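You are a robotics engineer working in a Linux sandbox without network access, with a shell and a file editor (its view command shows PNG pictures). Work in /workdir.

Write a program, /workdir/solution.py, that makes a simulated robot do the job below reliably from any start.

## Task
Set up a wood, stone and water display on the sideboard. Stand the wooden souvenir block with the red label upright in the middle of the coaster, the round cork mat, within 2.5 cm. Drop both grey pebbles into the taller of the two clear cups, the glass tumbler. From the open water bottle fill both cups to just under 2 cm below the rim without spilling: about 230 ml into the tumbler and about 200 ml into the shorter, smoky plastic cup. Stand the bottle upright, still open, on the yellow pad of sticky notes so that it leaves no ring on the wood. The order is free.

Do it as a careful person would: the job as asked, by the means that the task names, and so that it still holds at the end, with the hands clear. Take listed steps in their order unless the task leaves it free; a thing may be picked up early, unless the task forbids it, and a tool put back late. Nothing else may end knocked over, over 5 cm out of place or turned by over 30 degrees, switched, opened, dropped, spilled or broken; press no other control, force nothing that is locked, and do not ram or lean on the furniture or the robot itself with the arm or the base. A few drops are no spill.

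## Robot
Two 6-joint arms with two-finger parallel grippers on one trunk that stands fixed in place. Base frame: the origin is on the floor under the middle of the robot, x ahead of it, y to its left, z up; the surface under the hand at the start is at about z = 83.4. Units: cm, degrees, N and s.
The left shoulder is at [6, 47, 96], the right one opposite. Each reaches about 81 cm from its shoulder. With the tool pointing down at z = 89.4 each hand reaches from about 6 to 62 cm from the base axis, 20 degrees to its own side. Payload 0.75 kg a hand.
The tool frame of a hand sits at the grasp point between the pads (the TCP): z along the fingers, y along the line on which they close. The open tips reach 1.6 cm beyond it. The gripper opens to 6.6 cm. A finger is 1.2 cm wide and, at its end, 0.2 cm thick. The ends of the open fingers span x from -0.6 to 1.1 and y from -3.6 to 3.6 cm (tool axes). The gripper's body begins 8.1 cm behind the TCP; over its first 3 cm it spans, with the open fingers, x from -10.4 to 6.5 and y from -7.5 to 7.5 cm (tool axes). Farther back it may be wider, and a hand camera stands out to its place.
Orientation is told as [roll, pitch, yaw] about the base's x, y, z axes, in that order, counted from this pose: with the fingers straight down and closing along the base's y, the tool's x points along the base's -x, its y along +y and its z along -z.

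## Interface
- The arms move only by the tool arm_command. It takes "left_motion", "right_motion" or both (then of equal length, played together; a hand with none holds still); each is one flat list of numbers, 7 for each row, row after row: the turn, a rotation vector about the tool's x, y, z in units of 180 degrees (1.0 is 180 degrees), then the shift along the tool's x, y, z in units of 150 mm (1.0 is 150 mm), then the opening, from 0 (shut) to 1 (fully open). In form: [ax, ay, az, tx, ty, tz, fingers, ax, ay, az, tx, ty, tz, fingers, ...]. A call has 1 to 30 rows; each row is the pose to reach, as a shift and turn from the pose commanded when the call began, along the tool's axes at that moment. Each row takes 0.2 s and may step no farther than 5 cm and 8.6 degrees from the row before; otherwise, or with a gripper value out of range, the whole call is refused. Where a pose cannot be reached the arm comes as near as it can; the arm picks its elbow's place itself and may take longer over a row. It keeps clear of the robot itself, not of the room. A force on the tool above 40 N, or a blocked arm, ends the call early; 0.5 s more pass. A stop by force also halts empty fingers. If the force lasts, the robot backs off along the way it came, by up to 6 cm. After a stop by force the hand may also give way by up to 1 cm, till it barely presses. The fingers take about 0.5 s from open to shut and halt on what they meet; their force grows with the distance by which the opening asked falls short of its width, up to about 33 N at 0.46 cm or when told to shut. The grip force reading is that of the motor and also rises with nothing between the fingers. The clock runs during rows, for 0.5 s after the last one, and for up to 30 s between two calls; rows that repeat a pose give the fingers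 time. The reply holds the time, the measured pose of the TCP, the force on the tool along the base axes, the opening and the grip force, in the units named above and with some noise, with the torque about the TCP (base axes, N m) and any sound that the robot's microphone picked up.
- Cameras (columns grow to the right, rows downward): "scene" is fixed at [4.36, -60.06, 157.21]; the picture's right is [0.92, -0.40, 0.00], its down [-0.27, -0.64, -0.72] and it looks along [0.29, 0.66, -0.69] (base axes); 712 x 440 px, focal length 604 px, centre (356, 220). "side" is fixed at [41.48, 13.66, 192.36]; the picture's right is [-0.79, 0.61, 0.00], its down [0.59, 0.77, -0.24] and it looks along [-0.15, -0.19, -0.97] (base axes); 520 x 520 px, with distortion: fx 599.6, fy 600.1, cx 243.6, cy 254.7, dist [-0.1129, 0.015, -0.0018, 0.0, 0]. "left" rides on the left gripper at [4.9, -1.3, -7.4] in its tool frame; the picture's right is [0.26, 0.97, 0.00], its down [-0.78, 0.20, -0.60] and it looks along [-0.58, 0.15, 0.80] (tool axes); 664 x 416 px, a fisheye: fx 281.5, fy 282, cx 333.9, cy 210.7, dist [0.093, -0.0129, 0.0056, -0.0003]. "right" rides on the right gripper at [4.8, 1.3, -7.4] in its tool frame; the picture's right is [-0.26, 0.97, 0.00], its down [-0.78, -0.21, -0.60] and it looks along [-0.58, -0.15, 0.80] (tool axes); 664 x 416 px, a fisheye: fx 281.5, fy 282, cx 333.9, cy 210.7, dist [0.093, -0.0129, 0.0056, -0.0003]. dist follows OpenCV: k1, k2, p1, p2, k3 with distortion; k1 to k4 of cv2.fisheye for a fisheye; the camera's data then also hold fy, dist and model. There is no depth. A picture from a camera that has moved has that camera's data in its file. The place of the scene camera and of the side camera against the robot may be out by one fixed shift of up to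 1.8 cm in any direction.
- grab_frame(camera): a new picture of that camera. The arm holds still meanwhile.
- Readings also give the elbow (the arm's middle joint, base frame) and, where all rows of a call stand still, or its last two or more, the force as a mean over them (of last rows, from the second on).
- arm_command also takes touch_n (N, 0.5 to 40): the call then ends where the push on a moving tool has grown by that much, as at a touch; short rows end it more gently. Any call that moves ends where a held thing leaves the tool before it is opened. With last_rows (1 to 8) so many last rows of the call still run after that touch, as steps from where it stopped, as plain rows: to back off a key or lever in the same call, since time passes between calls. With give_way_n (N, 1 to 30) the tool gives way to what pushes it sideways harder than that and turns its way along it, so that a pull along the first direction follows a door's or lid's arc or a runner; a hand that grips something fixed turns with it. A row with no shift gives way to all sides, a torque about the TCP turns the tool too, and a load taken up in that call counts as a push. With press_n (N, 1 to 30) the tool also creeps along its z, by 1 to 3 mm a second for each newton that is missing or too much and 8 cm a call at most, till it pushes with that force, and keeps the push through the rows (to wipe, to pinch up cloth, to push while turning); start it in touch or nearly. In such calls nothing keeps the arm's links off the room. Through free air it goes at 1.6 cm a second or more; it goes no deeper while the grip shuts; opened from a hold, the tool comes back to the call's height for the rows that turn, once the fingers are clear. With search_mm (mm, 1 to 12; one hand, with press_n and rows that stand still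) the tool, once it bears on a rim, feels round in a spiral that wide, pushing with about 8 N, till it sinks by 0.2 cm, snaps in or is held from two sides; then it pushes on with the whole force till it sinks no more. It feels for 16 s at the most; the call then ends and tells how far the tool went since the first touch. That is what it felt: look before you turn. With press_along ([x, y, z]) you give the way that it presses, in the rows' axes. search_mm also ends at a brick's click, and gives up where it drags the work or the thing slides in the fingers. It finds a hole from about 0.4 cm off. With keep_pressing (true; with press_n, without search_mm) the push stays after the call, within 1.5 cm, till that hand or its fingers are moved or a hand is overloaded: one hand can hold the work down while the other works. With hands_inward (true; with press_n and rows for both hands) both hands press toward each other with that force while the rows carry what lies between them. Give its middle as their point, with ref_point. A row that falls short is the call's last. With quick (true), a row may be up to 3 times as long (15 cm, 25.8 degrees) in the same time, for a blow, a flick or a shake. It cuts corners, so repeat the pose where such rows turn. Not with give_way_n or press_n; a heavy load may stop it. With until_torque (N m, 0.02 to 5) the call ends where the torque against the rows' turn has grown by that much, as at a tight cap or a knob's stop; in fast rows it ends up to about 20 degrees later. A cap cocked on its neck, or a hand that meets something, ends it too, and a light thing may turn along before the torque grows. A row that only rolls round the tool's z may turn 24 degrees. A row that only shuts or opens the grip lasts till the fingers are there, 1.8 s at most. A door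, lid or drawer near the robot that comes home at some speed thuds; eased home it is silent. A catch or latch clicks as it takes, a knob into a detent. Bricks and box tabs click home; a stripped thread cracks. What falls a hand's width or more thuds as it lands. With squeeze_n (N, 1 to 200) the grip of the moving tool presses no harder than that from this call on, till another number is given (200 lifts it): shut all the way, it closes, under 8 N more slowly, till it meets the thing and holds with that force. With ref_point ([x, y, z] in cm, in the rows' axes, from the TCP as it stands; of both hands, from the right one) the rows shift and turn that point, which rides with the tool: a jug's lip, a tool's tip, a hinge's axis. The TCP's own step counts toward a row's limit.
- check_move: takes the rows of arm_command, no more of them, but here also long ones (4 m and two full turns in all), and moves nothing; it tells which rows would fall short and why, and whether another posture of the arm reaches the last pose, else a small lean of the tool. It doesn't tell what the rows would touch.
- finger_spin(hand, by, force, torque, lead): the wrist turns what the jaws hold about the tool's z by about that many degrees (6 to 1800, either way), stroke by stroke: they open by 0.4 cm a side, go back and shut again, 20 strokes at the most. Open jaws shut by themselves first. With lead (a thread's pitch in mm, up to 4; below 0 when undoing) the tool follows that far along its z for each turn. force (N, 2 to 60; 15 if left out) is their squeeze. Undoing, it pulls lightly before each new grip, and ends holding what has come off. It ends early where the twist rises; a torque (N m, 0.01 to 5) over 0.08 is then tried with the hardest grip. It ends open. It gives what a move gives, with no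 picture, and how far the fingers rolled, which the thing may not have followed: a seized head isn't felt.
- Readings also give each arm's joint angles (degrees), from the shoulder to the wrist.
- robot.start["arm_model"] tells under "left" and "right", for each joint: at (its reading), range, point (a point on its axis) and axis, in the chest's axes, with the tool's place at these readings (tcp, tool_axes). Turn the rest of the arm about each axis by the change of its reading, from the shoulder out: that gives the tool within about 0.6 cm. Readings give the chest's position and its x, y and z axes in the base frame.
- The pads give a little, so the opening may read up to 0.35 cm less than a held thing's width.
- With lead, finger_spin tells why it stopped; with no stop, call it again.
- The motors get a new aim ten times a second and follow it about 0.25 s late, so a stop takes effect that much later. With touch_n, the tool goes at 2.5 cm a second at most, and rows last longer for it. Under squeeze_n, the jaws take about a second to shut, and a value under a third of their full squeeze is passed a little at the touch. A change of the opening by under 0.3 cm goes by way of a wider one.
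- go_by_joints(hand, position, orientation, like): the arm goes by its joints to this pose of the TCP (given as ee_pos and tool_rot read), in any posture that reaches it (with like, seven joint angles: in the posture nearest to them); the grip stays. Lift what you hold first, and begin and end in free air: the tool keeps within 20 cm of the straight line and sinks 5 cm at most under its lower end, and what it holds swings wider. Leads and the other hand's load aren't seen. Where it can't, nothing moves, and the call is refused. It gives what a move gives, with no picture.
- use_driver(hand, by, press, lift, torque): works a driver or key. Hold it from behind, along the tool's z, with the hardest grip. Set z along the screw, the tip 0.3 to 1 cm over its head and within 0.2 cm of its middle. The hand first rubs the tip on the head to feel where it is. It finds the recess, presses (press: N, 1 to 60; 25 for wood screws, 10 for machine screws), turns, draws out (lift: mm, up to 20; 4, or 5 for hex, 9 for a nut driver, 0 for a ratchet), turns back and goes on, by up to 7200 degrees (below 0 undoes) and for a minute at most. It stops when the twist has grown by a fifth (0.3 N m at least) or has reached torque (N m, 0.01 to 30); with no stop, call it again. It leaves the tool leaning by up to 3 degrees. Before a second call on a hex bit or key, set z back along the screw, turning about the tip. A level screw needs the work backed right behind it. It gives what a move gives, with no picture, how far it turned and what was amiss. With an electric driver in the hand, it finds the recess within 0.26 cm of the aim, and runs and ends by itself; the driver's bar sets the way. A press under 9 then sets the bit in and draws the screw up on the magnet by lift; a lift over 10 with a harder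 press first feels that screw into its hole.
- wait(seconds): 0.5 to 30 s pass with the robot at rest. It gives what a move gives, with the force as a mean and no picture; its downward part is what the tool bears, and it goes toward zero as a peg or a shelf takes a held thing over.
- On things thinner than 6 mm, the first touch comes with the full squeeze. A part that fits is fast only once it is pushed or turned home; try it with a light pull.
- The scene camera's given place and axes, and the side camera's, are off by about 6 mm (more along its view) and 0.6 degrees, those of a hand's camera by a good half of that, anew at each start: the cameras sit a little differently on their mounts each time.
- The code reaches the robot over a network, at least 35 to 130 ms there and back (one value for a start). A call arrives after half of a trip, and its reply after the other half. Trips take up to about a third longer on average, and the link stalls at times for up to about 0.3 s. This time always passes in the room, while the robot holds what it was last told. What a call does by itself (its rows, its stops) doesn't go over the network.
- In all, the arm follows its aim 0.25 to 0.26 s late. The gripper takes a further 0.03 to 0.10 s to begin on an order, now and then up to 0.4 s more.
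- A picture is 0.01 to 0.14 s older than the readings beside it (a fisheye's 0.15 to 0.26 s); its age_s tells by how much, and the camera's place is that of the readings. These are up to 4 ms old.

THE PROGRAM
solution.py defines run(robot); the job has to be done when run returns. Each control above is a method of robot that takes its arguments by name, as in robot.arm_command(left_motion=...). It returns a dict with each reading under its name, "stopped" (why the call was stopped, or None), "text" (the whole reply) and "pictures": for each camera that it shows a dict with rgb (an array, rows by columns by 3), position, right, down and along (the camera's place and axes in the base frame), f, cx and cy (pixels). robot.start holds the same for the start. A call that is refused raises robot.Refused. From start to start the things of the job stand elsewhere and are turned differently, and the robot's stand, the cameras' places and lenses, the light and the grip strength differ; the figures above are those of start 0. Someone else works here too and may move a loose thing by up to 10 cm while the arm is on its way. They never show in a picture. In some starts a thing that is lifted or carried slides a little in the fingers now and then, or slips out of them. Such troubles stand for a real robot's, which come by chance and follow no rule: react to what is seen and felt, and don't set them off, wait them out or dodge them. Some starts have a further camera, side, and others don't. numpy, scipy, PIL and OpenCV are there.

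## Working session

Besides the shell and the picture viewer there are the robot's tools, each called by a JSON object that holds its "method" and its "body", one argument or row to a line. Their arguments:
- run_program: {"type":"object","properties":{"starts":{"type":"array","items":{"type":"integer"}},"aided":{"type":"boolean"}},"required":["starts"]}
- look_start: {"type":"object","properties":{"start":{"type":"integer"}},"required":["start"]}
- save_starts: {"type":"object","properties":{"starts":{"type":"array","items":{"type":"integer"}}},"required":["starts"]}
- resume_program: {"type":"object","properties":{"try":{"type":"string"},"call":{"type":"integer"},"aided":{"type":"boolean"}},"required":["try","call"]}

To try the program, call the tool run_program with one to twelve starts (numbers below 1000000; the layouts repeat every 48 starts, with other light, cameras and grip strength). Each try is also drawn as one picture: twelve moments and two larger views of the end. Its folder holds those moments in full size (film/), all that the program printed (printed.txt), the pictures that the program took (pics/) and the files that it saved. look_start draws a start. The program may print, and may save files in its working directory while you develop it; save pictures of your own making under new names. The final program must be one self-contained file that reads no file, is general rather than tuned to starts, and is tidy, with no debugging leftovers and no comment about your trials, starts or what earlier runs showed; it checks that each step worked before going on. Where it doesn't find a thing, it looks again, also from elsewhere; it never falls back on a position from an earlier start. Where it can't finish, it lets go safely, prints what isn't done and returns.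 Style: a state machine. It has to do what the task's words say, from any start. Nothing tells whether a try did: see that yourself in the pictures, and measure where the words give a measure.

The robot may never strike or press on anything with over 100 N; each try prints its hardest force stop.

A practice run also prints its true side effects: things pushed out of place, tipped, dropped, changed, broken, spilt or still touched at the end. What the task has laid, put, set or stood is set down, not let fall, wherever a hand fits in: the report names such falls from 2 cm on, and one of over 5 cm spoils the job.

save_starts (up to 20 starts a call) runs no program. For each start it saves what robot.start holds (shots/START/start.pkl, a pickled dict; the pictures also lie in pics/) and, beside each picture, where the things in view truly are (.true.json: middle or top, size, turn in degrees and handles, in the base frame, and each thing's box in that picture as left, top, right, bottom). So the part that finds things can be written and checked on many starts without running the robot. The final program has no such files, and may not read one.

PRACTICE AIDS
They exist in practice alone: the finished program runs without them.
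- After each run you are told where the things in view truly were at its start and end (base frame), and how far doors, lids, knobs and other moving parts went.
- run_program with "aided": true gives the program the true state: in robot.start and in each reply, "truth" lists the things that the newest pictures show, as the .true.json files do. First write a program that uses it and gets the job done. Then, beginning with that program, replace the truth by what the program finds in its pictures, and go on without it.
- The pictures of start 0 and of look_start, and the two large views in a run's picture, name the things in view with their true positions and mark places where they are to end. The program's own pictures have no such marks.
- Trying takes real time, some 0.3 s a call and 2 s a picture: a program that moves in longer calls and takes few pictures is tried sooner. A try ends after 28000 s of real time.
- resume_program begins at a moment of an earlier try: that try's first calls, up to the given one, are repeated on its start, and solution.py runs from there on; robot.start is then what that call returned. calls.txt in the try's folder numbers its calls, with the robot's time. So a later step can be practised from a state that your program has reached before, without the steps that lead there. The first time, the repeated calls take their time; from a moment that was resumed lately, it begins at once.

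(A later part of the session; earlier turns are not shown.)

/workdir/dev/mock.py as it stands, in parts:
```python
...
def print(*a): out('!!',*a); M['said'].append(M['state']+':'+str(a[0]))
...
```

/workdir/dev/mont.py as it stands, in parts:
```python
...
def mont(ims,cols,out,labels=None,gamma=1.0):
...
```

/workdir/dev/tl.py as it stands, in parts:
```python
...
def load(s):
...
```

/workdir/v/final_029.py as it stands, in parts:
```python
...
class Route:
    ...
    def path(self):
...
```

View /workdir/runs/032_start205/film.png

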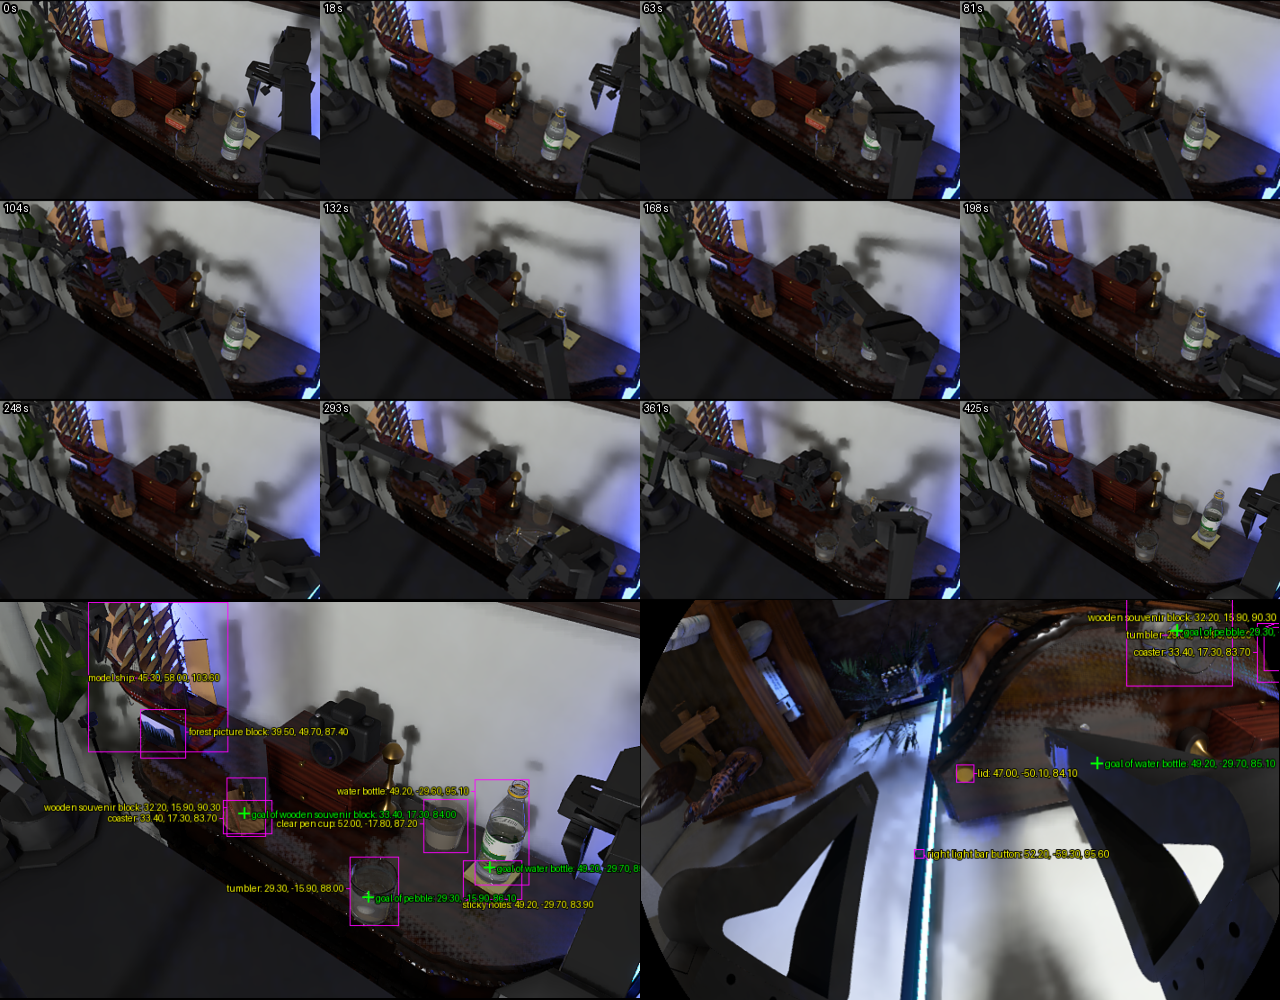

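```bash
cd /workdir && awk '$2>60 && $2<165 {printf "%s:%s%s ", $1,$2,($4=="arm_command"?"":"*")}' runs/032_start205/calls.txt; echo; python - <<'EOF'
import glob,json
for f in sorted(glob.glob('/workdir/runs/032_start205/pics/*.json'))[15:34]:
    j=json.load(open(f)); print(f[-14:-5],j['position'],j['along'])
EOF
cat src/50_plan.py | sed -n 95,208p
```

```text
39:60.3 40:60.3* 41:62.6 42:63.3 43:64.7 44:65.7 45:67.2 46:68.6 47:69.6 48:74.8 49:75.9 50:76.7 51:80.7 52:81.5 53:81.6* 54:83.6 55:84.5 56:85.5 57:86.7 58:88.3 59:89.4 60:90.2 61:90.3* 62:92.1 63:92.8 64:93.6 65:94.4 66:95.2 67:95.9 68:97.0 69:98.8 70:99.8 71:100.9 72:101.7 73:101.7* 74:103.6 75:104.4 76:105.3 77:106.1 78:106.9 79:107.6 80:108.9 81:109.7 82:110.5 83:111.2 84:112.0 85:112.8 86:113.6 87:114.4 88:115.8 89:118.2 90:120.7 91:121.6 92:121.6* 93:122.9 94:123.6 95:123.7* 96:132.1 97:133.2 98:137.6 99:138.3 100:138.4* 101:140.3 102:141.0 103:141.1* 104:142.2 105:143.6 106:144.4 107:145.2 108:145.9 109:146.7 110:149.9 111:150.8 112:152.4 113:153.4 114:157.5 115:158.2 116:158.3* 117:160.5 118:161.6 119:162.4 120:162.4* 121:164.1 122:164.9 
046_right [39.17, -19.42, 101.77] [0.1583, 0.8831, -0.4417]
/063_left [23.45, 36.95, 98.59] [0.4872, -0.8247, -0.2876]
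/072_left [20.21, 36.97, 95.65] [0.598, -0.7816, -0.1778]
/086_left [23.13, 37.03, 98.22] [0.4811, -0.8247, -0.2973]
/108_left [24.4, 34.22, 111.69] [0.4467, -0.6907, -0.5686]
111_right [21.09, 0.35, 105.34] [0.6014, 0.6362, -0.4834]
117_right [21.07, -29.66, 95.14] [0.8118, -0.4304, -0.3946]
121_right [24.14, -30.36, 91.79] [0.8185, -0.4225, -0.3894]
136_right [25.79, -13.74, 107.55] [0.5093, -0.3354, -0.7926]
140_right [26.13, -13.38, 102.35] [0.5009, -0.3449, -0.7938]
147_right [26.32, -13.16, 105.08] [0.478, -0.3841, -0.7899]
152_right [35.0, -38.53, 99.87] [-0.2323, -0.0115, -0.9725]
157_right [36.57, -35.62, 96.2] [-0.2356, -0.0018, -0.9719]
177_right [26.95, -12.86, 107.59] [0.3931, -0.466, -0.7927]
183_right [26.62, -12.46, 102.13] [0.4061, -0.4721, -0.7824]
188_right [26.98, -12.04, 105.08] [0.3877, -0.4985, -0.7754]
195_right [23.27, -30.33, 96.41] [0.9114, 0.086, 0.4024]
199_right [26.73, -29.34, 96.31] [0.9106, 0.0932, 0.4027]
207_right [31.21, -28.11, 96.31] [0.9142, 0.0847, 0.3964]

    def distance(self, points):
        x, y, z = np.moveaxis(np.asarray(points - TABLE * UP, np.float32), -1, 0).copy()
        nearest = np.full(x.shape, 99.0, np.float32)
        for cx, cy, cos, sin, half_x, half_y, radius, bottom, top in np.array(self.solids, np.float32):
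            u = np.abs((x - cx) * cos + (y - cy) * sin) - half_x
            v = np.abs((y - cy) * cos - (x - cx) * sin) - half_y
            flat = np.hypot(np.maximum(u, 0), np.maximum(v, 0)) + np.minimum(np.maximum(u, v), 0) - radius
            upright = np.maximum(z - top, bottom - z)
            nearest = np.minimum(nearest, np.hypot(np.maximum(flat, 0), np.maximum(upright, 0))
                                 + np.minimum(np.maximum(flat, upright), 0))
        for bx, by, bz, radius in np.array(self.balls - [0, 0, TABLE, 0], np.float32):
            nearest = np.minimum(nearest, np.sqrt((x - bx) ** 2 + (y - by) ** 2 + (z - bz) ** 2) - radius)
        return nearest

    def gap(self, body, joints):
        """How far an arm stays from everything."""
        centres = body.centres(joints)
        return (np.minimum(self.distance(centres), centres[..., 2] - TABLE + body.leeway) - body.radii).min(-1)

    def exposure(self, points, load):
        """How bad it would be to lose a load at these points: worse high up and near the sideboard's front edge.

        A pebble bounces and rolls, the farther the longer its fall.
        """
        height = points[..., 2] - TABLE
        scatter = 4.0 if load in LOAD_BALLS else 1.8 * np.clip(height - 2.0, 2.0, 11.0)
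        return 0.05 * np.maximum(height - 12, 0) + 0.3 * np.clip(self.front + scatter - points[..., 0], 0, 2 * scatter)


def kind_of(name):
    return name.split()[0]


def strain(gap, spare, wanted=3.0):
    """What a pose costs by being near to things or to the arm's limits; over 100 where it will not do."""
    return (np.maximum(wanted - gap, 0) ** 2 + 30 * np.maximum(0.8 - gap, 0) + 100 * (gap < 0.1)
            + np.maximum(14 - spare, 0) ** 2 / 25 + np.clip(8 - spare, 0, 6) ** 2 / 3 + 1000 * (spare < 2))


def jumps(joints):
    """Whether a joint would have to swing round between poses that follow each other."""
    return (np.abs(np.diff(joints, axis=-2)) > 1.3).any((-1, -2))


def rate(body, obstacles, places, axes, bend):
    """Joint angles and cost of candidates, each a row of tool poses."""
    joints, spare = inverse(body.side, places, np.broadcast_to(axes, places.shape + (3,)), bend)
    costs = np.full(len(joints), 2000.0)
    fine = (spare.min(1) >= 2) & ~jumps(joints)
    if fine.any():
        each = strain(obstacles.gap(body, joints[fine]), spare[fine])
        costs[fine] = 0.7 * each.max(1) + 0.3 * each.mean(1)
    return joints, costs


class Route:
    """Finds a short and clear way between two states, which solve turns into joint angles and spare degrees."""

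    def __init__(self, body, obstacles, ends, solve, jitter, load=None):
        self.body, self.obstacles, self.ends, self.solve = body, obstacles, np.array(ends), solve
        self.jitter, self.load, self.wanted_gap = jitter, load, 3.5 if load else 5.0
        joints, spare = solve(self.ends)
        self.least_gap, self.least_spare = min(*obstacles.gap(body, joints), 0.8) - 0.25, min(*spare, 1.0) - 1

    def judge(self, corners, steps):
        """Cost, joint angles and gaps of ways through rows of corners. A way that will not do costs infinitely."""
        share = (np.arange(steps) / steps)[:, None]
        legs = corners[:, :-1, None] + np.diff(corners, axis=1)[:, :, None] * share
        joints, spare = self.solve(np.concatenate([legs.reshape(len(legs), -1, legs.shape[-1]), corners[:, -1:]], 1))
        tcp, gap = forward(self.body.side, joints)[0], self.obstacles.gap(self.body, joints)
        length = np.linalg.norm(np.diff(tcp, axis=1), axis=2) + 8 * np.linalg.norm(np.diff(joints, axis=1), axis=2)
        toll = 0.3 * np.minimum(strain(gap, spare, self.wanted_gap), 200)
        if self.load:
            toll += self.obstacles.exposure(tcp, self.load)
        fine = (gap.min(1) >= self.least_gap) & (spare.min(1) >= self.least_spare) & ~jumps(joints)
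        return np.where(fine, (length * (1 + (toll[:, 1:] + toll[:, :-1]) / 2)).sum(1), np.inf), joints, gap

    def rough(self, scale):
        """The corners of the cheapest way through a net of random states, if there is one."""
        start, goal = self.ends
        draws = start + (goal - start) * (CHANCE.uniform(size=(600, 1)) + CHANCE.normal(0, 0.12, (600, len(start))))
        draws += CHANCE.normal(size=draws.shape) * self.jitter * scale
        joints, spare = self.solve(draws)
        nodes = np.vstack([self.ends, draws[(spare > 4) & (self.obstacles.gap(self.body, joints) > 1.5)][:44]])
        pairs = np.array(list(itertools.combinations(range(len(nodes)), 2)))
        costs = np.zeros((len(nodes), len(nodes)))
        costs[tuple(pairs.T)] = self.judge(nodes[pairs], 12)[0] + 3
        previous, way = dijkstra(costs, directed=False, indices=1, return_predecessors=True)[1], [0]
        while way[-1] > 1 or len(way) == 1:
            way.append(previous[way[-1]])
        return nodes[way] if way[-1] == 1 else None

    def polished(self, corners):
        while len(corners) < 4:
            corners = np.insert(corners, 1, corners[:2].mean(0), axis=0)
        for scale in (0.6, 0.4, 0.25, 0.15):
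            draws = CHANCE.normal(size=(90, *corners.shape)) + CHANCE.normal(size=(90, 1, corners.shape[1]))
            draws[0] = draws[:, 0] = draws[:, -1] = 0
            ways = corners + 0.7 * scale * draws * self.jitter
            corners = ways[np.argmin(self.judge(ways, 12)[0])]
        return corners

    def path(self):
        cost, joints, gap = self.judge(self.ends[None], 90)
        if cost[0] < np.inf and gap.min() >= self.wanted_gap and not self.load:
            return joints[0]
        for scale in (1.0, 1.8, 1.4, 2.6, 2.0):
            corners = self.rough(scale)
            if corners is not None:
                cost, joints, _ = self.judge(self.polished(corners)[None], 30)
                if cost[0] < np.inf:
                    return joints[0]
        raise Trouble(f"no clear way for the {self.body.side} arm")
```

```bash
cd /workdir && cat > solution.py <<'EOF'
def run(robot):
    print({k: v for k, v in robot.start.items() if k.startswith("right") or k in ("t", "stopped")})
    reply = robot.grab_frame(camera="left")
    print([t for t in reply.get("truth", []) if t["name"] in ("wooden souvenir block", "coaster")])
EOF
cat src/20_arm.py
```

```text
# ---------------------------------------------------------------- the arms' kinematics

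JOINT_RANGES = np.radians([[-175, 175], [-104, 70], [2, 178], [-175, 175], [-105, 126], [-175, 175]])
UPPER_ARM, ELBOW_OFFSET, FOREARM, WRIST_TO_TCP = 30.0, 5.95, 30.0, 19.97
SHOULDERS = {"left": np.array([6.0, 47.0, 96.0]), "right": np.array([6.0, -47.0, 96.0])}
JOINT_SIGNS = {"left": np.array([-1, 1, 1, -1, 1, -1]), "right": np.ones(6)}


def about(axis, angles):
    """Rotation matrices about the base's y (1) or z (2) axis, for angles of any array shape."""
    a, b = (axis + 1) % 3, (axis + 2) % 3
    matrix = np.zeros(np.shape(angles) + (3, 3))
    matrix[..., axis, axis] = 1
    matrix[..., a, a] = matrix[..., b, b] = np.cos(angles)
    matrix[..., b, a] = np.sin(angles)
    matrix[..., a, b] = -np.sin(angles)
    return matrix


def forward(side, joints):
    """The TCP, the tool's axes and the elbow for joint angles."""
    q = np.moveaxis(joints * JOINT_SIGNS[side], -1, 0)
    upper = about(2, q[0]) @ about(1, q[1])
    elbow = SHOULDERS[side] + upper @ [ELBOW_OFFSET, 0, UPPER_ARM]
    fore = upper @ about(1, q[2])
    axes = fore @ about(2, q[3]) @ about(1, q[4]) @ about(2, q[5])
    return elbow + FOREARM * fore[..., 2] + WRIST_TO_TCP * axes[..., 2], axes, elbow


def spare_of(joints):
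    """The degrees that a posture spares to the joints' ends, and to where the wrist stands right over the shoulder."""
    shoulder, elbow = joints[..., 1], joints[..., 2]
    outward = ELBOW_OFFSET * np.cos(shoulder) + UPPER_ARM * np.sin(shoulder) + FOREARM * np.sin(shoulder + elbow)
    ends = np.minimum(joints - JOINT_RANGES[:, 0], JOINT_RANGES[:, 1] - joints).min(-1)
    return np.minimum(np.degrees(ends), 3.0 * (outward - 5.0))


def inverse(side, place, axes, bend):
    """Joint angles for tool poses with the wrist bent one way (1) or the other (-1), and the degrees they spare."""
    wrist = place - WRIST_TO_TCP * axes[..., 2] - SHOULDERS[side]
    upper, lean = np.hypot(ELBOW_OFFSET, UPPER_ARM), np.arctan2(ELBOW_OFFSET, UPPER_ARM)
    cosine = ((wrist ** 2).sum(-1) - upper ** 2 - FOREARM ** 2) / (2 * upper * FOREARM)
    knee = np.arccos(np.clip(cosine, -1, 1))
    q1 = np.arctan2(wrist[..., 1], wrist[..., 0])
    q2 = (np.arctan2(np.hypot(wrist[..., 0], wrist[..., 1]), wrist[..., 2]) - lean
          - np.arctan2(FOREARM * np.sin(knee), upper + FOREARM * np.cos(knee)))
    hand = np.swapaxes(about(2, q1) @ about(1, q2 + knee + lean), -1, -2) @ axes
    joints = np.stack([q1, q2, knee + lean, np.arctan2(bend * hand[..., 1, 2], bend * hand[..., 0, 2]),
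                       bend * np.arccos(np.clip(hand[..., 2, 2], -1, 1)),
                       np.arctan2(bend * hand[..., 2, 1], -bend * hand[..., 2, 0])], -1) * JOINT_SIGNS[side]
    spare_reach = 4.0 * (upper + FOREARM - 0.5 - np.linalg.norm(wrist, axis=-1))
    return joints, np.minimum(np.minimum(spare_of(joints), spare_reach), np.degrees(np.abs(joints[..., 4]) - 0.15))
```

{"method": "resume_program", "body": {
  "try": "032_start205",
  "call": 56,
  "aided": true
}}

```text
start 205: the program ran to its end; ended at 86 s after 1 calls; force stops 0; side effects: souvenir is still touched; picture: runs/033_start205/film.png
truly, at the start (base frame, cm): wooden souvenir block middle [39.8, -7.1, 89.7], turned -90.0 degrees; coaster top [33.3, 17.3, 84.0], turned 32.0 degrees; pebble middle [35.7, -34.4, 84.1], turned -117.0 degrees; tumbler middle [29.3, -15.9, 88.0], turned 165.0 degrees; pebble middle [31.7, -34.0, 84.1], turned -99.0 degrees; water bottle middle [39.1, -28.2, 94.1], turned -98.0 degrees; clear pen cup middle [52.0, -17.8, 87.2], turned 58.0 degrees; sticky notes middle [49.2, -29.7, 83.9], turned -96.0 degrees; model ship middle [45.3, 58.0, 103.6], turned -90.0 degrees; forest picture block middle [39.5, 49.7, 87.4], turned -90.0 degrees; right light bar button middle [52.2, -59.3, 95.6], slid to -0.0 (shut 0.0, open 0.3); lid middle [47.0, -50.1, 84.1], turned -90.0 degrees; brass trophy middle [50.0, -6.0, 93.1], turned -90.0 degrees; coaster middle [33.3, 17.3, 83.7], turned 32.0 degrees
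truly, at the end (base frame, cm): wooden souvenir block middle [32.8, 16.3, 91.8], turned -119.0 degrees; coaster top [33.3, 17.3, 84.0], turned 32.0 degrees; pebble middle [35.7, -34.4, 84.1], turned -117.0 degrees; tumbler middle [29.3, -15.9, 88.0], turned 165.0 degrees; pebble middle [31.7, -34.0, 84.1], turned -99.0 degrees; water bottle middle [39.1, -28.2, 94.1], turned -98.0 degrees; clear pen cup middle [52.0, -17.8, 87.2], turned 58.0 degrees; sticky notes middle [49.2, -29.7, 83.9], turned -96.0 degrees; coaster middle [33.3, 17.3, 83.7], turned 32.0 degrees; keepsake chest lid middle [50.4, 9.7, 95.4], turned to -0.0 degrees (shut 0.0, open 92.0); keepsake chest drawer middle [48.6, 9.7, 85.7], slid to 0.0 (shut 0.0, open 9.0); camera middle [48.5, 5.3, 101.1], turned -90.0 degrees; keepsake chest middle [50.7, 9.7, 89.0], turned -90.0 degrees; forest picture block middle [39.5, 49.7, 87.4], turned -90.0 degrees; sideboard drawer middle [39.1, 5.8, 73.6], slid to 0.0 (shut 0.0, open 19.5); brass trophy middle [50.0, -6.0, 93.1], turned -90.0 degrees
truly, parts that move: right light bar button slides from 0 (shut) to 3 (open) mm: -0 at the start, -0 to -0 on the way, -0 at the end; keepsake chest lid turns from 0 (shut) to 92 (open) degrees: -0 at the start, -0 to -0 on the way, -0 at the end; keepsake chest drawer slides from 0 (shut) to 90 (open) mm: 0 at the start, 0 to 0 on the way, 0 at the end; sideboard drawer slides from 0 (shut) to 195 (open) mm: 0 at the start, 0 to 0 on the way, 0 at the end
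{'stopped': None, 't': 85.5, 'right_ee_pos': [32.06, 14.25, 95.4], 'right_tool_rot': [0.6, -27.8, 57.1], 'right_wrist_force': [9.1, 23.2, -3.9], 'right_ft_torque': [0.28, -0.08, -0.02], 'right_grip_width': 0.94, 'right_finger_force': 21.3, 'right_joint angles': [68.3, 53.4, 0.0, 29.0, -4.9, 70.3, 11.5], 'right_elbow': [16.32, -21.46, 109.02], "right joints allow a turn about the tool's z of": [160.0, -180.0]}
[{'name': 'wooden souvenir block', 'centre': [32.8, 16.3, 91.8], 'size': [11.8, 5.0, 12.5], 'yaw': -119.0, 'tilt': 1, 'foot_top_z': [85.4, 98.1]}, {'name': 'coaster', 'top': [33.3, 17.3, 84.0], 'size': [8.0, 8.0], 'yaw': 32.0}, {'name': 'coaster', 'centre': [33.3, 17.3, 83.7], 'size': [10.0, 10.0, 0.6], 'yaw': 32.0, 'tilt': 0, 'foot_top_z': [83.4, 84.0]}]
```

```bash
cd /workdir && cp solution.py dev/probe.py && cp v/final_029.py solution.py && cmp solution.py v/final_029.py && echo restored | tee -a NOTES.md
```

```text
restored
```

```bash
cd /workdir && cmp solution.py v/final_029.py && echo "solution is final" && awk '$2>105 && $2<260 {printf "%s:%s%s ", $1,$2,($4=="arm_command"?"":"*")}' runs/032_start208/calls.txt; echo; rm -f v/a.png; python - <<'EOF'
import cv2,glob,numpy as np,sys
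sys.path.insert(0,'dev'); from mont import mont
F=['runs/032_start208/pics/%s_right.png'%n for n in '116 119 128 132 137 163 167 172 175 198 203 210'.split()]
mont([cv2.resize(cv2.imread(f),None,fx=.55,fy=.55,interpolation=cv2.INTER_AREA) for f in F],4,'v/a.png',[f[-13:-10] for f in F],.75)
EOF
```

```text
solution is final
69:105.2 70:105.3* 71:112.0 72:113.2 73:119.6 74:120.3 75:120.4* 76:122.2 77:123.2 78:124.0 79:124.0* 80:125.0 81:126.4 82:127.2 83:127.9 84:128.7 85:129.4 86:130.2 87:131.0 88:131.7 89:132.5 90:133.3 91:134.0 92:137.0 93:137.9 94:139.5 95:140.9 96:144.6 97:145.3 98:145.4* 99:147.5 100:148.2 101:148.3* 102:150.2 103:151.4 104:152.1 105:154.1 106:156.3 107:157.1 108:157.1* 109:159.1 110:163.0 111:163.7 112:163.8* 113:165.4 114:166.2 115:166.9 116:167.0* 117:168.0 118:169.4 119:170.2 120:170.9 121:171.7 122:172.4 123:173.2 124:174.0 125:174.7 126:175.5 127:176.2 128:179.0 129:180.0 130:181.5 131:182.7 132:186.4 133:187.9 134:190.1 135:190.9* 136:193.1 137:195.6 138:196.4 139:196.4* 140:201.0 141:205.0 142:205.8 143:205.8* 144:208.9 145:211.6 146:212.4 147:212.4* 148:214.2 149:215.0 150:215.1* 151:216.1 152:216.9 153:217.8 154:219.2 155:219.9 156:220.7 157:221.4 158:222.2 159:223.0 160:223.7 161:224.5 162:225.3 163:226.0 164:226.8 165:229.3 166:230.3 167:231.9 168:233.2 169:237.5 170:238.3 171:238.3* 172:240.4 173:241.4 174:242.2 175:242.9 176:243.0* 177:244.9 178:245.6 179:247.6 180:249.8 181:250.6 182:250.6* 183:253.3 184:257.8 185:258.6 186:258.6* 
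```

View /workdir/v/a.png

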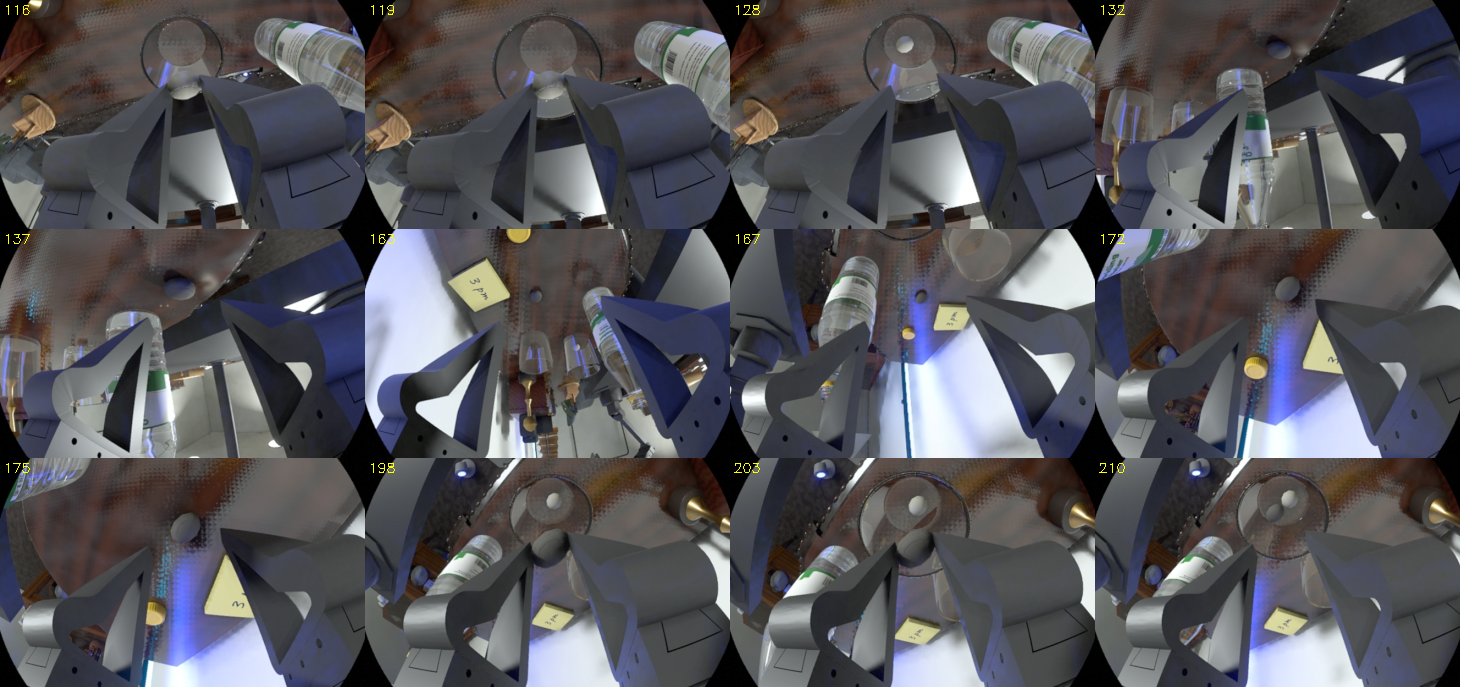

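{"method": "run_program", "body": {
  "starts": [211,212,213,214,215,216,217,218]
}}

```text
start 211: the program ran to its end; ended at 391 s after 326 calls; force stops 0; side effects: none; picture: runs/034_start211/film.png
truly, at the start (base frame, cm): wooden souvenir block middle [37.5, -5.3, 89.7], turned -90.0 degrees; coaster top [30.4, 10.6, 84.0], turned 13.0 degrees; pebble middle [28.1, -27.1, 84.1], turned 79.0 degrees; tumbler middle [34.1, -17.9, 88.0], turned 90.0 degrees; pebble middle [49.7, -20.9, 84.1], turned -18.0 degrees; water bottle middle [38.7, -35.7, 94.1], turned 144.0 degrees; clear pen cup middle [50.0, -13.0, 87.2], turned -18.0 degrees; sticky notes middle [52.1, -30.6, 83.9], turned -6.0 degrees; model ship middle [45.2, 63.0, 103.6], turned -90.0 degrees; right light bar button middle [52.2, -54.3, 95.6], slid to -0.0 (shut 0.0, open 0.3); forest picture block middle [39.5, 54.7, 87.4], turned -90.0 degrees; lid middle [47.0, -44.7, 84.1], turned -90.0 degrees; keepsake chest lid middle [50.4, 15.2, 95.4], turned to -0.0 degrees (shut 0.0, open 92.0); camera middle [48.5, 10.8, 101.1], turned -90.0 degrees
truly, at the end (base frame, cm): wooden souvenir block middle [30.4, 10.2, 90.3], turned -90.0 degrees; coaster top [30.4, 10.6, 84.0], turned 12.0 degrees; pebble middle [36.0, -17.3, 85.2], turned 150.0 degrees; tumbler middle [34.1, -17.9, 88.0], turned 90.0 degrees; pebble middle [33.3, -19.3, 85.3], turned -131.0 degrees; water bottle middle [51.7, -30.6, 95.1], turned 150.0 degrees; clear pen cup middle [50.0, -13.0, 87.2], turned -18.0 degrees; sticky notes middle [52.1, -30.6, 83.9], turned -6.0 degrees; model ship middle [45.2, 63.0, 103.6], turned -90.0 degrees; right light bar button middle [52.2, -54.3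, 95.6], slid to -0.0 (shut 0.0, open 0.3); forest picture block middle [39.5, 54.7, 87.4], turned -90.0 degrees; lid middle [47.0, -44.7, 84.1], turned -90.0 degrees; keepsake chest lid middle [50.4, 15.2, 95.4], turned to -0.0 degrees (shut 0.0, open 92.0)
truly, parts that move: right light bar button slides from 0 (shut) to 3 (open) mm: -0 at the start, -0 to -0 on the way, -0 at the end; keepsake chest lid turns from 0 (shut) to 92 (open) degrees: -0 at the start, -0 to -0 on the way, -0 at the end; keepsake chest drawer slides from 0 (shut) to 90 (open) mm: 0 at the start, 0 to 0 on the way, 0 at the end; sideboard drawer slides from 0 (shut) to 195 (open) mm: 0 at the start, 0 to 0 on the way, 0 at the end

start 212: the program ran to its end; ended at 409 s after 337 calls; force stops 0; side effects: none; picture: runs/034_start212/film.png
truly, at the start (base frame, cm): wooden souvenir block middle [48.0, 4.4, 89.7], turned -90.0 degrees; coaster top [46.3, 21.7, 84.0], turned 155.0 degrees; pebble middle [50.3, -22.5, 84.1], turned 54.0 degrees; tumbler middle [42.5, -11.8, 88.0], turned -148.0 degrees; pebble middle [65.2, -17.6, 84.1], turned -53.0 degrees; water bottle middle [51.9, -30.1, 94.1], turned 28.0 degrees; clear pen cup middle [64.2, -7.6, 87.2], turned -16.0 degrees; sticky notes middle [65.4, -26.3, 83.9], turned 82.0 degrees; coaster middle [46.3, 21.7, 83.7], turned 155.0 degrees; camera middle [61.9, 14.4, 101.1], turned -90.0 degrees; keepsake chest lid middle [63.8, 18.8, 95.4], turned to -0.0 degrees (shut 0.0, open 92.0); brass trophy middle [63.3, 3.1, 93.1], turned -90.0 degrees
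truly, at the end (base frame, cm): wooden souvenir block middle [46.6, 21.5, 90.3], turned -90.0 degrees; coaster top [46.3, 21.6, 84.0], turned 155.0 degrees; pebble middle [42.4, -13.1, 85.3], turned 104.0 degrees; tumbler middle [42.5, -11.8, 88.0], turned -148.0 degrees; pebble middle [42.9, -10.7, 85.3], turned -32.0 degrees; water bottle middle [65.7, -26.3, 95.1], turned 30.0 degrees; clear pen cup middle [64.2, -7.6, 87.2], turned -16.0 degrees; sticky notes middle [65.4, -26.3, 83.9], turned 82.0 degrees; model ship middle [55.2, 63.0, 103.6], turned -90.0 degrees; forest picture block middle [49.5, 54.7, 87.4], turned -90.0 degrees; right light bar button middle [62.2, -54.3, 95.6], slid to -0.0 (shut 0.0, open 0.3)
truly, parts that move: keepsake chest lid turns from 0 (shut) to 92 (open) degrees: -0 at the start, -0 to -0 on the way, -0 at the end; right light bar button slides from 0 (shut) to 3 (open) mm: -0 at the start, -0 to -0 on the way, -0 at the end; keepsake chest drawer slides from 0 (shut) to 90 (open) mm: -0 at the start, -0 to -0 on the way, -0 at the end; sideboard drawer slides from 0 (shut) to 195 (open) mm: 0 at the start, 0 to 0 on the way, 0 at the end

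start 213: the program ran to its end; ended at 419 s after 337 calls; force stops 0; side effects: none; picture: runs/034_start213/film.png
truly, at the start (base frame, cm): wooden souvenir block middle [32.7, 6.9, 89.7], turned -90.0 degrees; coaster top [34.9, 25.7, 84.0], turned -70.0 degrees; pebble middle [27.6, -19.4, 84.1], turned 105.0 degrees; tumbler middle [30.0, -8.6, 88.0], turned 11.0 degrees; pebble middle [38.3, -28.5, 84.1], turned 2.0 degrees; water bottle middle [52.5, -28.5, 94.1], turned 76.0 degrees; clear pen cup middle [55.7, -2.1, 87.2], turned 97.0 degrees; sticky notes middle [48.9, -12.4, 83.9], turned 102.0 degrees; model ship middle [45.2, 63.0, 103.6], turned -90.0 degrees; forest picture block middle [39.5, 54.7, 87.4], turned -90.0 degrees; keepsake chest lid middle [50.4, 24.5, 95.4], turned to -0.0 degrees (shut 0.0, open 92.0); camera middle [48.5, 20.1, 101.1], turned -90.0 degrees; lid middle [47.0, -35.3, 84.1], turned -90.0 degrees; coaster middle [34.9, 25.7, 83.7], turned -70.0 degrees; keepsake chest middle [50.7, 24.5, 89.0], turned -90.0 degrees; keepsake chest drawer middle [48.6, 24.5, 85.7], slid to 0.0 (shut 0.0, open 9.0)
truly, at the end (base frame, cm): wooden souvenir block middle [35.3, 25.2, 90.3], turned -75.0 degrees; coaster top [34.9, 25.6, 84.0], turned -70.0 degrees; pebble middle [30.1, -10.4, 85.3], turned -170.0 degrees; tumbler middle [30.0, -8.6, 88.0], turned 11.0 degrees; pebble middle [29.8, -8.3, 85.3], turned 31.0 degrees; water bottle middle [48.9, -12.1, 95.1], turned 67.0 degrees; clear pen cup middle [55.7, -2.1, 87.2], turned 97.0 degrees; sticky notes middle [48.9, -12.4, 83.9], turned 102.0 degrees; model ship middle [45.2, 63.0, 103.6], turned -90.0 degrees; forest picture block middle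 [39.5, 54.7, 87.4], turned -90.0 degrees; right light bar button middle [52.2, -54.3, 95.6], slid to -0.0 (shut 0.0, open 0.3); camera middle [48.5, 20.1, 101.1], turned -90.0 degrees; keepsake chest lid middle [50.4, 24.5, 95.4], turned to -0.0 degrees (shut 0.0, open 92.0); coaster middle [34.9, 25.6, 83.7], turned -70.0 degrees; lid middle [47.0, -35.3, 84.1], turned -90.0 degrees; keepsake chest middle [50.7, 24.5, 89.0], turned -90.0 degrees
truly, parts that move: keepsake chest lid turns from 0 (shut) to 92 (open) degrees: -0 at the start, -0 to -0 on the way, -0 at the end; keepsake chest drawer slides from 0 (shut) to 90 (open) mm: 0 at the start, 0 to 0 on the way, 0 at the end; right light bar button slides from 0 (shut) to 3 (open) mm: -0 at the start, -0 to -0 on the way, -0 at the end; sideboard drawer slides from 0 (shut) to 195 (open) mm: 0 at the start, 0 to 0 on the way, 0 at the end

start 214: the program ran to its end; ended at 441 s after 337 calls; force stops 0; side effects: none; picture: runs/034_start214/film.png
truly, at the start (base frame, cm): wooden souvenir block middle [35.5, -4.5, 89.7], turned -90.0 degrees; coaster top [32.4, 9.2, 84.0], turned -180.0 degrees; pebble middle [39.7, -22.9, 84.1], turned -72.0 degrees; tumbler middle [30.3, -18.0, 88.0], turned -90.0 degrees; pebble middle [29.2, -33.1, 84.1], turned 84.0 degrees; water bottle middle [36.8, -38.0, 94.1], turned -16.0 degrees; clear pen cup middle [48.8, -11.0, 87.2], turned 173.0 degrees; sticky notes middle [51.8, -42.1, 83.9], turned -142.0 degrees; model ship middle [45.3, 58.0, 103.6], turned -90.0 degrees; forest picture block middle [39.5, 49.7, 87.4], turned -90.0 degrees; lid middle [43.3, -46.0, 84.1], turned -90.0 degrees; right light bar button middle [52.2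, -59.3, 95.6], slid to -0.0 (shut 0.0, open 0.3); keepsake chest lid middle [46.7, 13.8, 95.4], turned to -0.0 degrees (shut 0.0, open 92.0); camera middle [44.8, 9.4, 101.1], turned -90.0 degrees
truly, at the end (base frame, cm): wooden souvenir block middle [32.3, 8.4, 90.3], turned -105.0 degrees; coaster top [32.5, 9.3, 84.0], turned -180.0 degrees; pebble middle [30.5, -18.1, 85.6], turned -72.0 degrees; tumbler middle [30.3, -18.0, 88.0], turned -90.0 degrees; pebble middle [32.3, -18.9, 85.3], turned 157.0 degrees; water bottle middle [52.0, -42.4, 95.1], turned -25.0 degrees; clear pen cup middle [48.8, -11.0, 87.2], turned 173.0 degrees; sticky notes middle [51.8, -42.1, 83.9], turned -141.0 degrees; model ship middle [45.3, 58.0, 103.6], turned -90.0 degrees; forest picture block middle [39.5, 49.7, 87.4], turned -90.0 degrees; right light bar button middle [52.2, -59.3, 95.6], slid to -0.0 (shut 0.0, open 0.3); lid middle [43.3, -46.0, 84.1], turned -90.0 degrees; keepsake chest lid middle [46.7, 13.8, 95.4], turned to -0.0 degrees (shut 0.0, open 92.0); camera middle [44.8, 9.4, 101.1], turned -90.0 degrees
truly, parts that move: right light bar button slides from 0 (shut) to 3 (open) mm: -0 at the start, -0 to -0 on the way, -0 at the end; keepsake chest lid turns from 0 (shut) to 92 (open) degrees: -0 at the start, -0 to -0 on the way, -0 at the end; keepsake chest drawer slides from 0 (shut) to 90 (open) mm: 0 at the start, 0 to 0 on the way, 0 at the end; sideboard drawer slides from 0 (shut) to 195 (open) mm: 0 at the start, 0 to 0 on the way, 0 at the end; left light bar button slides from 0 (shut) to 3 (open) mm: -0 at the start, -0 to -0 on the way, -0 at the end
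Trouble: the pebble 1 is not where it was.

start 215: the program ran to its end; ended at 426 s after 322 calls; force stops 0; side effects: none; picture: runs/034_start215/film.png
truly, at the start (base frame, cm): wooden souvenir block middle [31.1, 13.3, 89.7], turned -90.0 degrees; coaster top [36.2, 30.7, 84.0], turned -5.0 degrees; pebble middle [26.9, -19.5, 84.1], turned 71.0 degrees; tumbler middle [30.3, -9.4, 88.0], turned -100.0 degrees; pebble middle [47.7, -24.9, 84.1], turned 8.0 degrees; water bottle middle [35.1, -30.5, 94.1], turned 164.0 degrees; clear pen cup middle [55.0, -7.7, 87.2], turned 7.0 degrees; sticky notes middle [43.4, -16.2, 83.9], turned -5.0 degrees; model ship middle [45.3, 63.0, 103.6], turned -90.0 degrees; forest picture block middle [39.5, 54.7, 87.4], turned -90.0 degrees; lid middle [47.0, -33.7, 84.1], turned -90.0 degrees; camera middle [48.5, 21.7, 101.1], turned -90.0 degrees; keepsake chest lid middle [50.4, 26.1, 95.4], turned to -0.0 degrees (shut 0.0, open 92.0); coaster middle [36.2, 30.7, 83.7], turned -5.0 degrees; right light bar button middle [52.2, -54.3, 95.6], slid to -0.0 (shut 0.0, open 0.3); keepsake chest middle [50.7, 26.1, 89.0], turned -90.0 degrees
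truly, at the end (base frame, cm): wooden souvenir block middle [36.2, 30.7, 90.3], turned -75.0 degrees; coaster top [36.3, 30.7, 84.0], turned -4.0 degrees; pebble middle [28.3, -10.2, 85.7], turned 111.0 degrees; tumbler middle [30.3, -9.4, 88.0], turned -100.0 degrees; pebble middle [30.6, -8.6, 85.3], turned 30.0 degrees; water bottle middle [43.3, -16.4, 95.1], turned 170.0 degrees; clear pen cup middle [55.0, -7.7, 87.2], turned 7.0 degrees; sticky notes middle [43.4, -16.2, 83.9], turned -5.0 degrees; model ship middle [45.3, 63.0, 103.6], turned -90.0 degrees; right light bar button middle [52.2, -54.3, 95.6], slid to -0.0 (shut 0.0, open 0.3); forest picture block middle [39.5, 54.7, 87.4], turned -90.0 degrees; camera middle [48.5, 21.7, 101.1], turned -90.0 degrees; coaster middle [36.3, 30.7, 83.7], turned -4.0 degrees; keepsake chest lid middle [50.4, 26.1, 95.4], turned to -0.0 degrees (shut 0.0, open 92.0); lid middle [47.0, -33.7, 84.1], turned -90.0 degrees; keepsake chest middle [50.7, 26.1, 89.0], turned -90.0 degrees
truly, parts that move: keepsake chest lid turns from 0 (shut) to 92 (open) degrees: -0 at the start, -0 to -0 on the way, -0 at the end; right light bar button slides from 0 (shut) to 3 (open) mm: -0 at the start, -0 to -0 on the way, -0 at the end; keepsake chest drawer slides from 0 (shut) to 90 (open) mm: 0 at the start, 0 to 0 on the way, 0 at the end; sideboard drawer slides from 0 (shut) to 195 (open) mm: 0 at the start, 0 to 0 on the way, 0 at the end

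start 216: the program ran to its end; ended at 389 s after 319 calls; force stops 0; side effects: none; picture: runs/034_start216/film.png
truly, at the start (base frame, cm): wooden souvenir block middle [42.7, 4.0, 89.7], turned -90.0 degrees; coaster top [37.3, 19.1, 84.0], turned -41.0 degrees; pebble middle [34.7, -24.0, 84.1], turned -176.0 degrees; tumbler middle [38.8, -16.3, 88.0], turned 168.0 degrees; pebble middle [59.1, -18.9, 84.1], turned -40.0 degrees; water bottle middle [42.8, -36.7, 94.1], turned -15.0 degrees; clear pen cup middle [59.2, -7.8, 87.2], turned 107.0 degrees; sticky notes middle [60.0, -34.9, 83.9], turned 106.0 degrees; model ship middle [50.3, 57.9, 103.6], turned -90.0 degrees; forest picture block middle [44.5, 49.7, 87.4], turned -90.0 degrees; lid middle [52.0, -39.6, 84.1], turned -90.0 degrees; right light bar button middle [57.2, -59.3, 95.6], slid to -0.0 (shut 0.0, open 0.3); keepsake chest lid middle [55.4, 20.2, 95.4], turned to -0.0 degrees (shut 0.0, open 92.0); camera middle [53.5, 15.8, 101.1], turned -90.0 degrees; coaster middle [37.3, 19.1, 83.7], turned -41.0 degrees
truly, at the end (base frame, cm): wooden souvenir block middle [37.2, 17.8, 90.3], turned -105.0 degrees; coaster top [37.4, 19.2, 84.0], turned -41.0 degrees; pebble middle [39.8, -18.3, 85.4], turned -162.0 degrees; tumbler middle [38.8, -16.3, 88.0], turned 167.0 degrees; pebble middle [37.9, -15.0, 85.3], turned 101.0 degrees; water bottle middle [60.3, -35.8, 95.1], turned -26.0 degrees; clear pen cup middle [59.2, -7.8, 87.2], turned 107.0 degrees; sticky notes middle [60.0, -34.9, 83.9], turned 106.0 degrees; model ship middle [50.3, 57.9, 103.6], turned -90.0 degrees; forest picture block middle [44.5, 49.7, 87.4], turned -90.0 degrees; right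 light bar button middle [57.2, -59.3, 95.6], slid to -0.0 (shut 0.0, open 0.3); lid middle [52.0, -39.6, 84.1], turned -90.0 degrees; coaster middle [37.4, 19.2, 83.7], turned -41.0 degrees; camera middle [53.5, 15.8, 101.1], turned -90.0 degrees; keepsake chest lid middle [55.4, 20.2, 95.4], turned to -0.0 degrees (shut 0.0, open 92.0)
truly, parts that move: right light bar button slides from 0 (shut) to 3 (open) mm: -0 at the start, -0 to -0 on the way, -0 at the end; keepsake chest lid turns from 0 (shut) to 92 (open) degrees: -0 at the start, -0 to -0 on the way, -0 at the end; sideboard drawer slides from 0 (shut) to 195 (open) mm: 0 at the start, 0 to 0 on the way, 0 at the end; keepsake chest drawer slides from 0 (shut) to 90 (open) mm: 0 at the start, 0 to 0 on the way, 0 at the end

start 217: the program ran to its end; ended at 435 s after 342 calls; force stops 0; side effects: none; picture: runs/034_start217/film.png
truly, at the start (base frame, cm): wooden souvenir block middle [37.0, 2.0, 89.7], turned -90.0 degrees; coaster top [30.5, 18.0, 84.0], turned 165.0 degrees; pebble middle [29.8, -8.4, 84.1], turned 99.0 degrees; tumbler middle [38.6, -13.5, 88.0], turned -87.0 degrees; pebble middle [51.8, -30.4, 84.1], turned 143.0 degrees; water bottle middle [41.0, -39.3, 94.1], turned 28.0 degrees; clear pen cup middle [53.8, -9.8, 87.2], turned -120.0 degrees; sticky notes middle [54.6, -21.8, 83.9], turned 6.0 degrees; model ship middle [45.3, 63.0, 103.6], turned -90.0 degrees; right light bar button middle [52.2, -54.3, 95.6], slid to -0.0 (shut 0.0, open 0.3); forest picture block middle [39.5, 54.7, 87.4], turned -90.0 degrees; lid middle [49.6, -41.0, 84.1], turned -90.0 degrees; keepsake chest lid middle [53.0, 18.8, 95.4], turned to -0.0 degrees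 (shut 0.0, open 92.0); camera middle [51.1, 14.4, 101.1], turned -90.0 degrees; coaster middle [30.5, 18.0, 83.7], turned 165.0 degrees
truly, at the end (base frame, cm): wooden souvenir block middle [30.4, 17.2, 90.3], turned -90.0 degrees; coaster top [30.5, 18.1, 84.0], turned 165.0 degrees; pebble middle [38.6, -13.0, 86.6], turned 85.0 degrees; tumbler middle [38.5, -13.5, 88.0], turned -88.0 degrees; pebble middle [38.7, -13.0, 85.3], turned 165.0 degrees; water bottle middle [54.1, -21.7, 95.1], turned 87.0 degrees; clear pen cup middle [53.8, -9.8, 87.2], turned -120.0 degrees; sticky notes middle [54.6, -21.8, 83.9], turned 6.0 degrees; model ship middle [45.3, 63.0, 103.6], turned -90.0 degrees; right light bar button middle [52.2, -54.3, 95.6], slid to -0.0 (shut 0.0, open 0.3); forest picture block middle [39.5, 54.7, 87.4], turned -90.0 degrees; lid middle [49.6, -41.0, 84.1], turned -90.0 degrees; coaster middle [30.5, 18.1, 83.7], turned 165.0 degrees; keepsake chest lid middle [53.0, 18.8, 95.4], turned to -0.0 degrees (shut 0.0, open 92.0); camera middle [51.1, 14.4, 101.1], turned -90.0 degrees
truly, parts that move: right light bar button slides from 0 (shut) to 3 (open) mm: -0 at the start, -0 to -0 on the way, -0 at the end; keepsake chest lid turns from 0 (shut) to 92 (open) degrees: -0 at the start, -0 to -0 on the way, -0 at the end; keepsake chest drawer slides from 0 (shut) to 90 (open) mm: 0 at the start, 0 to 0 on the way, 0 at the end; sideboard drawer slides from 0 (shut) to 195 (open) mm: 0 at the start, 0 to 0 on the way, 0 at the end

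start 218: the program ran to its end; ended at 397 s after 329 calls; force stops 0; side effects: none; picture: runs/034_start218/film.png
truly, at the start (base frame, cm): wooden souvenir block middle [31.2, 0.3, 89.7], turned -90.0 degrees; coaster top [32.4, 15.1, 84.0], turned -109.0 degrees; pebble middle [34.9, -27.3, 84.1], turned -158.0 degrees; tumbler middle [29.7, -19.3, 88.0], turned 15.0 degrees; pebble middle [40.3, -28.8, 84.1], turned -168.0 degrees; water bottle middle [34.0, -36.1, 94.1], turned 114.0 degrees; clear pen cup middle [50.5, -18.1, 87.2], turned -110.0 degrees; sticky notes middle [52.5, -36.4, 83.9], turned 177.0 degrees; model ship middle [45.2, 58.0, 103.6], turned -90.0 degrees; forest picture block middle [39.5, 49.7, 87.4], turned -90.0 degrees; lid middle [43.5, -46.0, 84.1], turned -90.0 degrees; right light bar button middle [52.2, -59.3, 95.6], slid to -0.0 (shut 0.0, open 0.3); keepsake chest lid middle [47.0, 13.8, 95.4], turned to -0.0 degrees (shut 0.0, open 92.0); camera middle [45.1, 9.4, 101.1], turned -90.0 degrees
truly, at the end (base frame, cm): wooden souvenir block middle [32.1, 14.4, 90.3], turned -105.0 degrees; coaster top [32.4, 15.2, 84.0], turned -109.0 degrees; pebble middle [28.5, -18.0, 85.6], turned -123.0 degrees; tumbler middle [29.6, -19.2, 88.0], turned 18.0 degrees; pebble middle [30.2, -19.0, 85.3], turned -152.0 degrees; water bottle middle [52.2, -36.7, 95.1], turned 116.0 degrees; clear pen cup middle [50.5, -18.1, 87.2], turned -110.0 degrees; sticky notes middle [52.5, -36.4, 83.9], turned 177.0 degrees; model ship middle [45.2, 58.0, 103.6], turned -90.0 degrees; forest picture block middle [39.5, 49.7, 87.4], turned -90.0 degrees; right light bar button middle [52.2, -59.3, 95.6], slid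 to -0.0 (shut 0.0, open 0.3); lid middle [43.5, -46.0, 84.1], turned -90.0 degrees; keepsake chest lid middle [47.0, 13.8, 95.4], turned to -0.0 degrees (shut 0.0, open 92.0); camera middle [45.1, 9.4, 101.1], turned -90.0 degrees; coaster middle [32.4, 15.2, 83.7], turned -109.0 degrees
truly, parts that move: right light bar button slides from 0 (shut) to 3 (open) mm: -0 at the start, -0 to -0 on the way, -0 at the end; keepsake chest lid turns from 0 (shut) to 92 (open) degrees: -0 at the start, -0 to -0 on the way, -0 at the end; keepsake chest drawer slides from 0 (shut) to 90 (open) mm: 0 at the start, 0 to 0 on the way, 0 at the end; sideboard drawer slides from 0 (shut) to 195 (open) mm: 0 at the start, 0 to 0 on the way, 0 at the end; left light bar button slides from 0 (shut) to 3 (open) mm: -0 at the start, -0 to -0 on the way, -0 at the end
```

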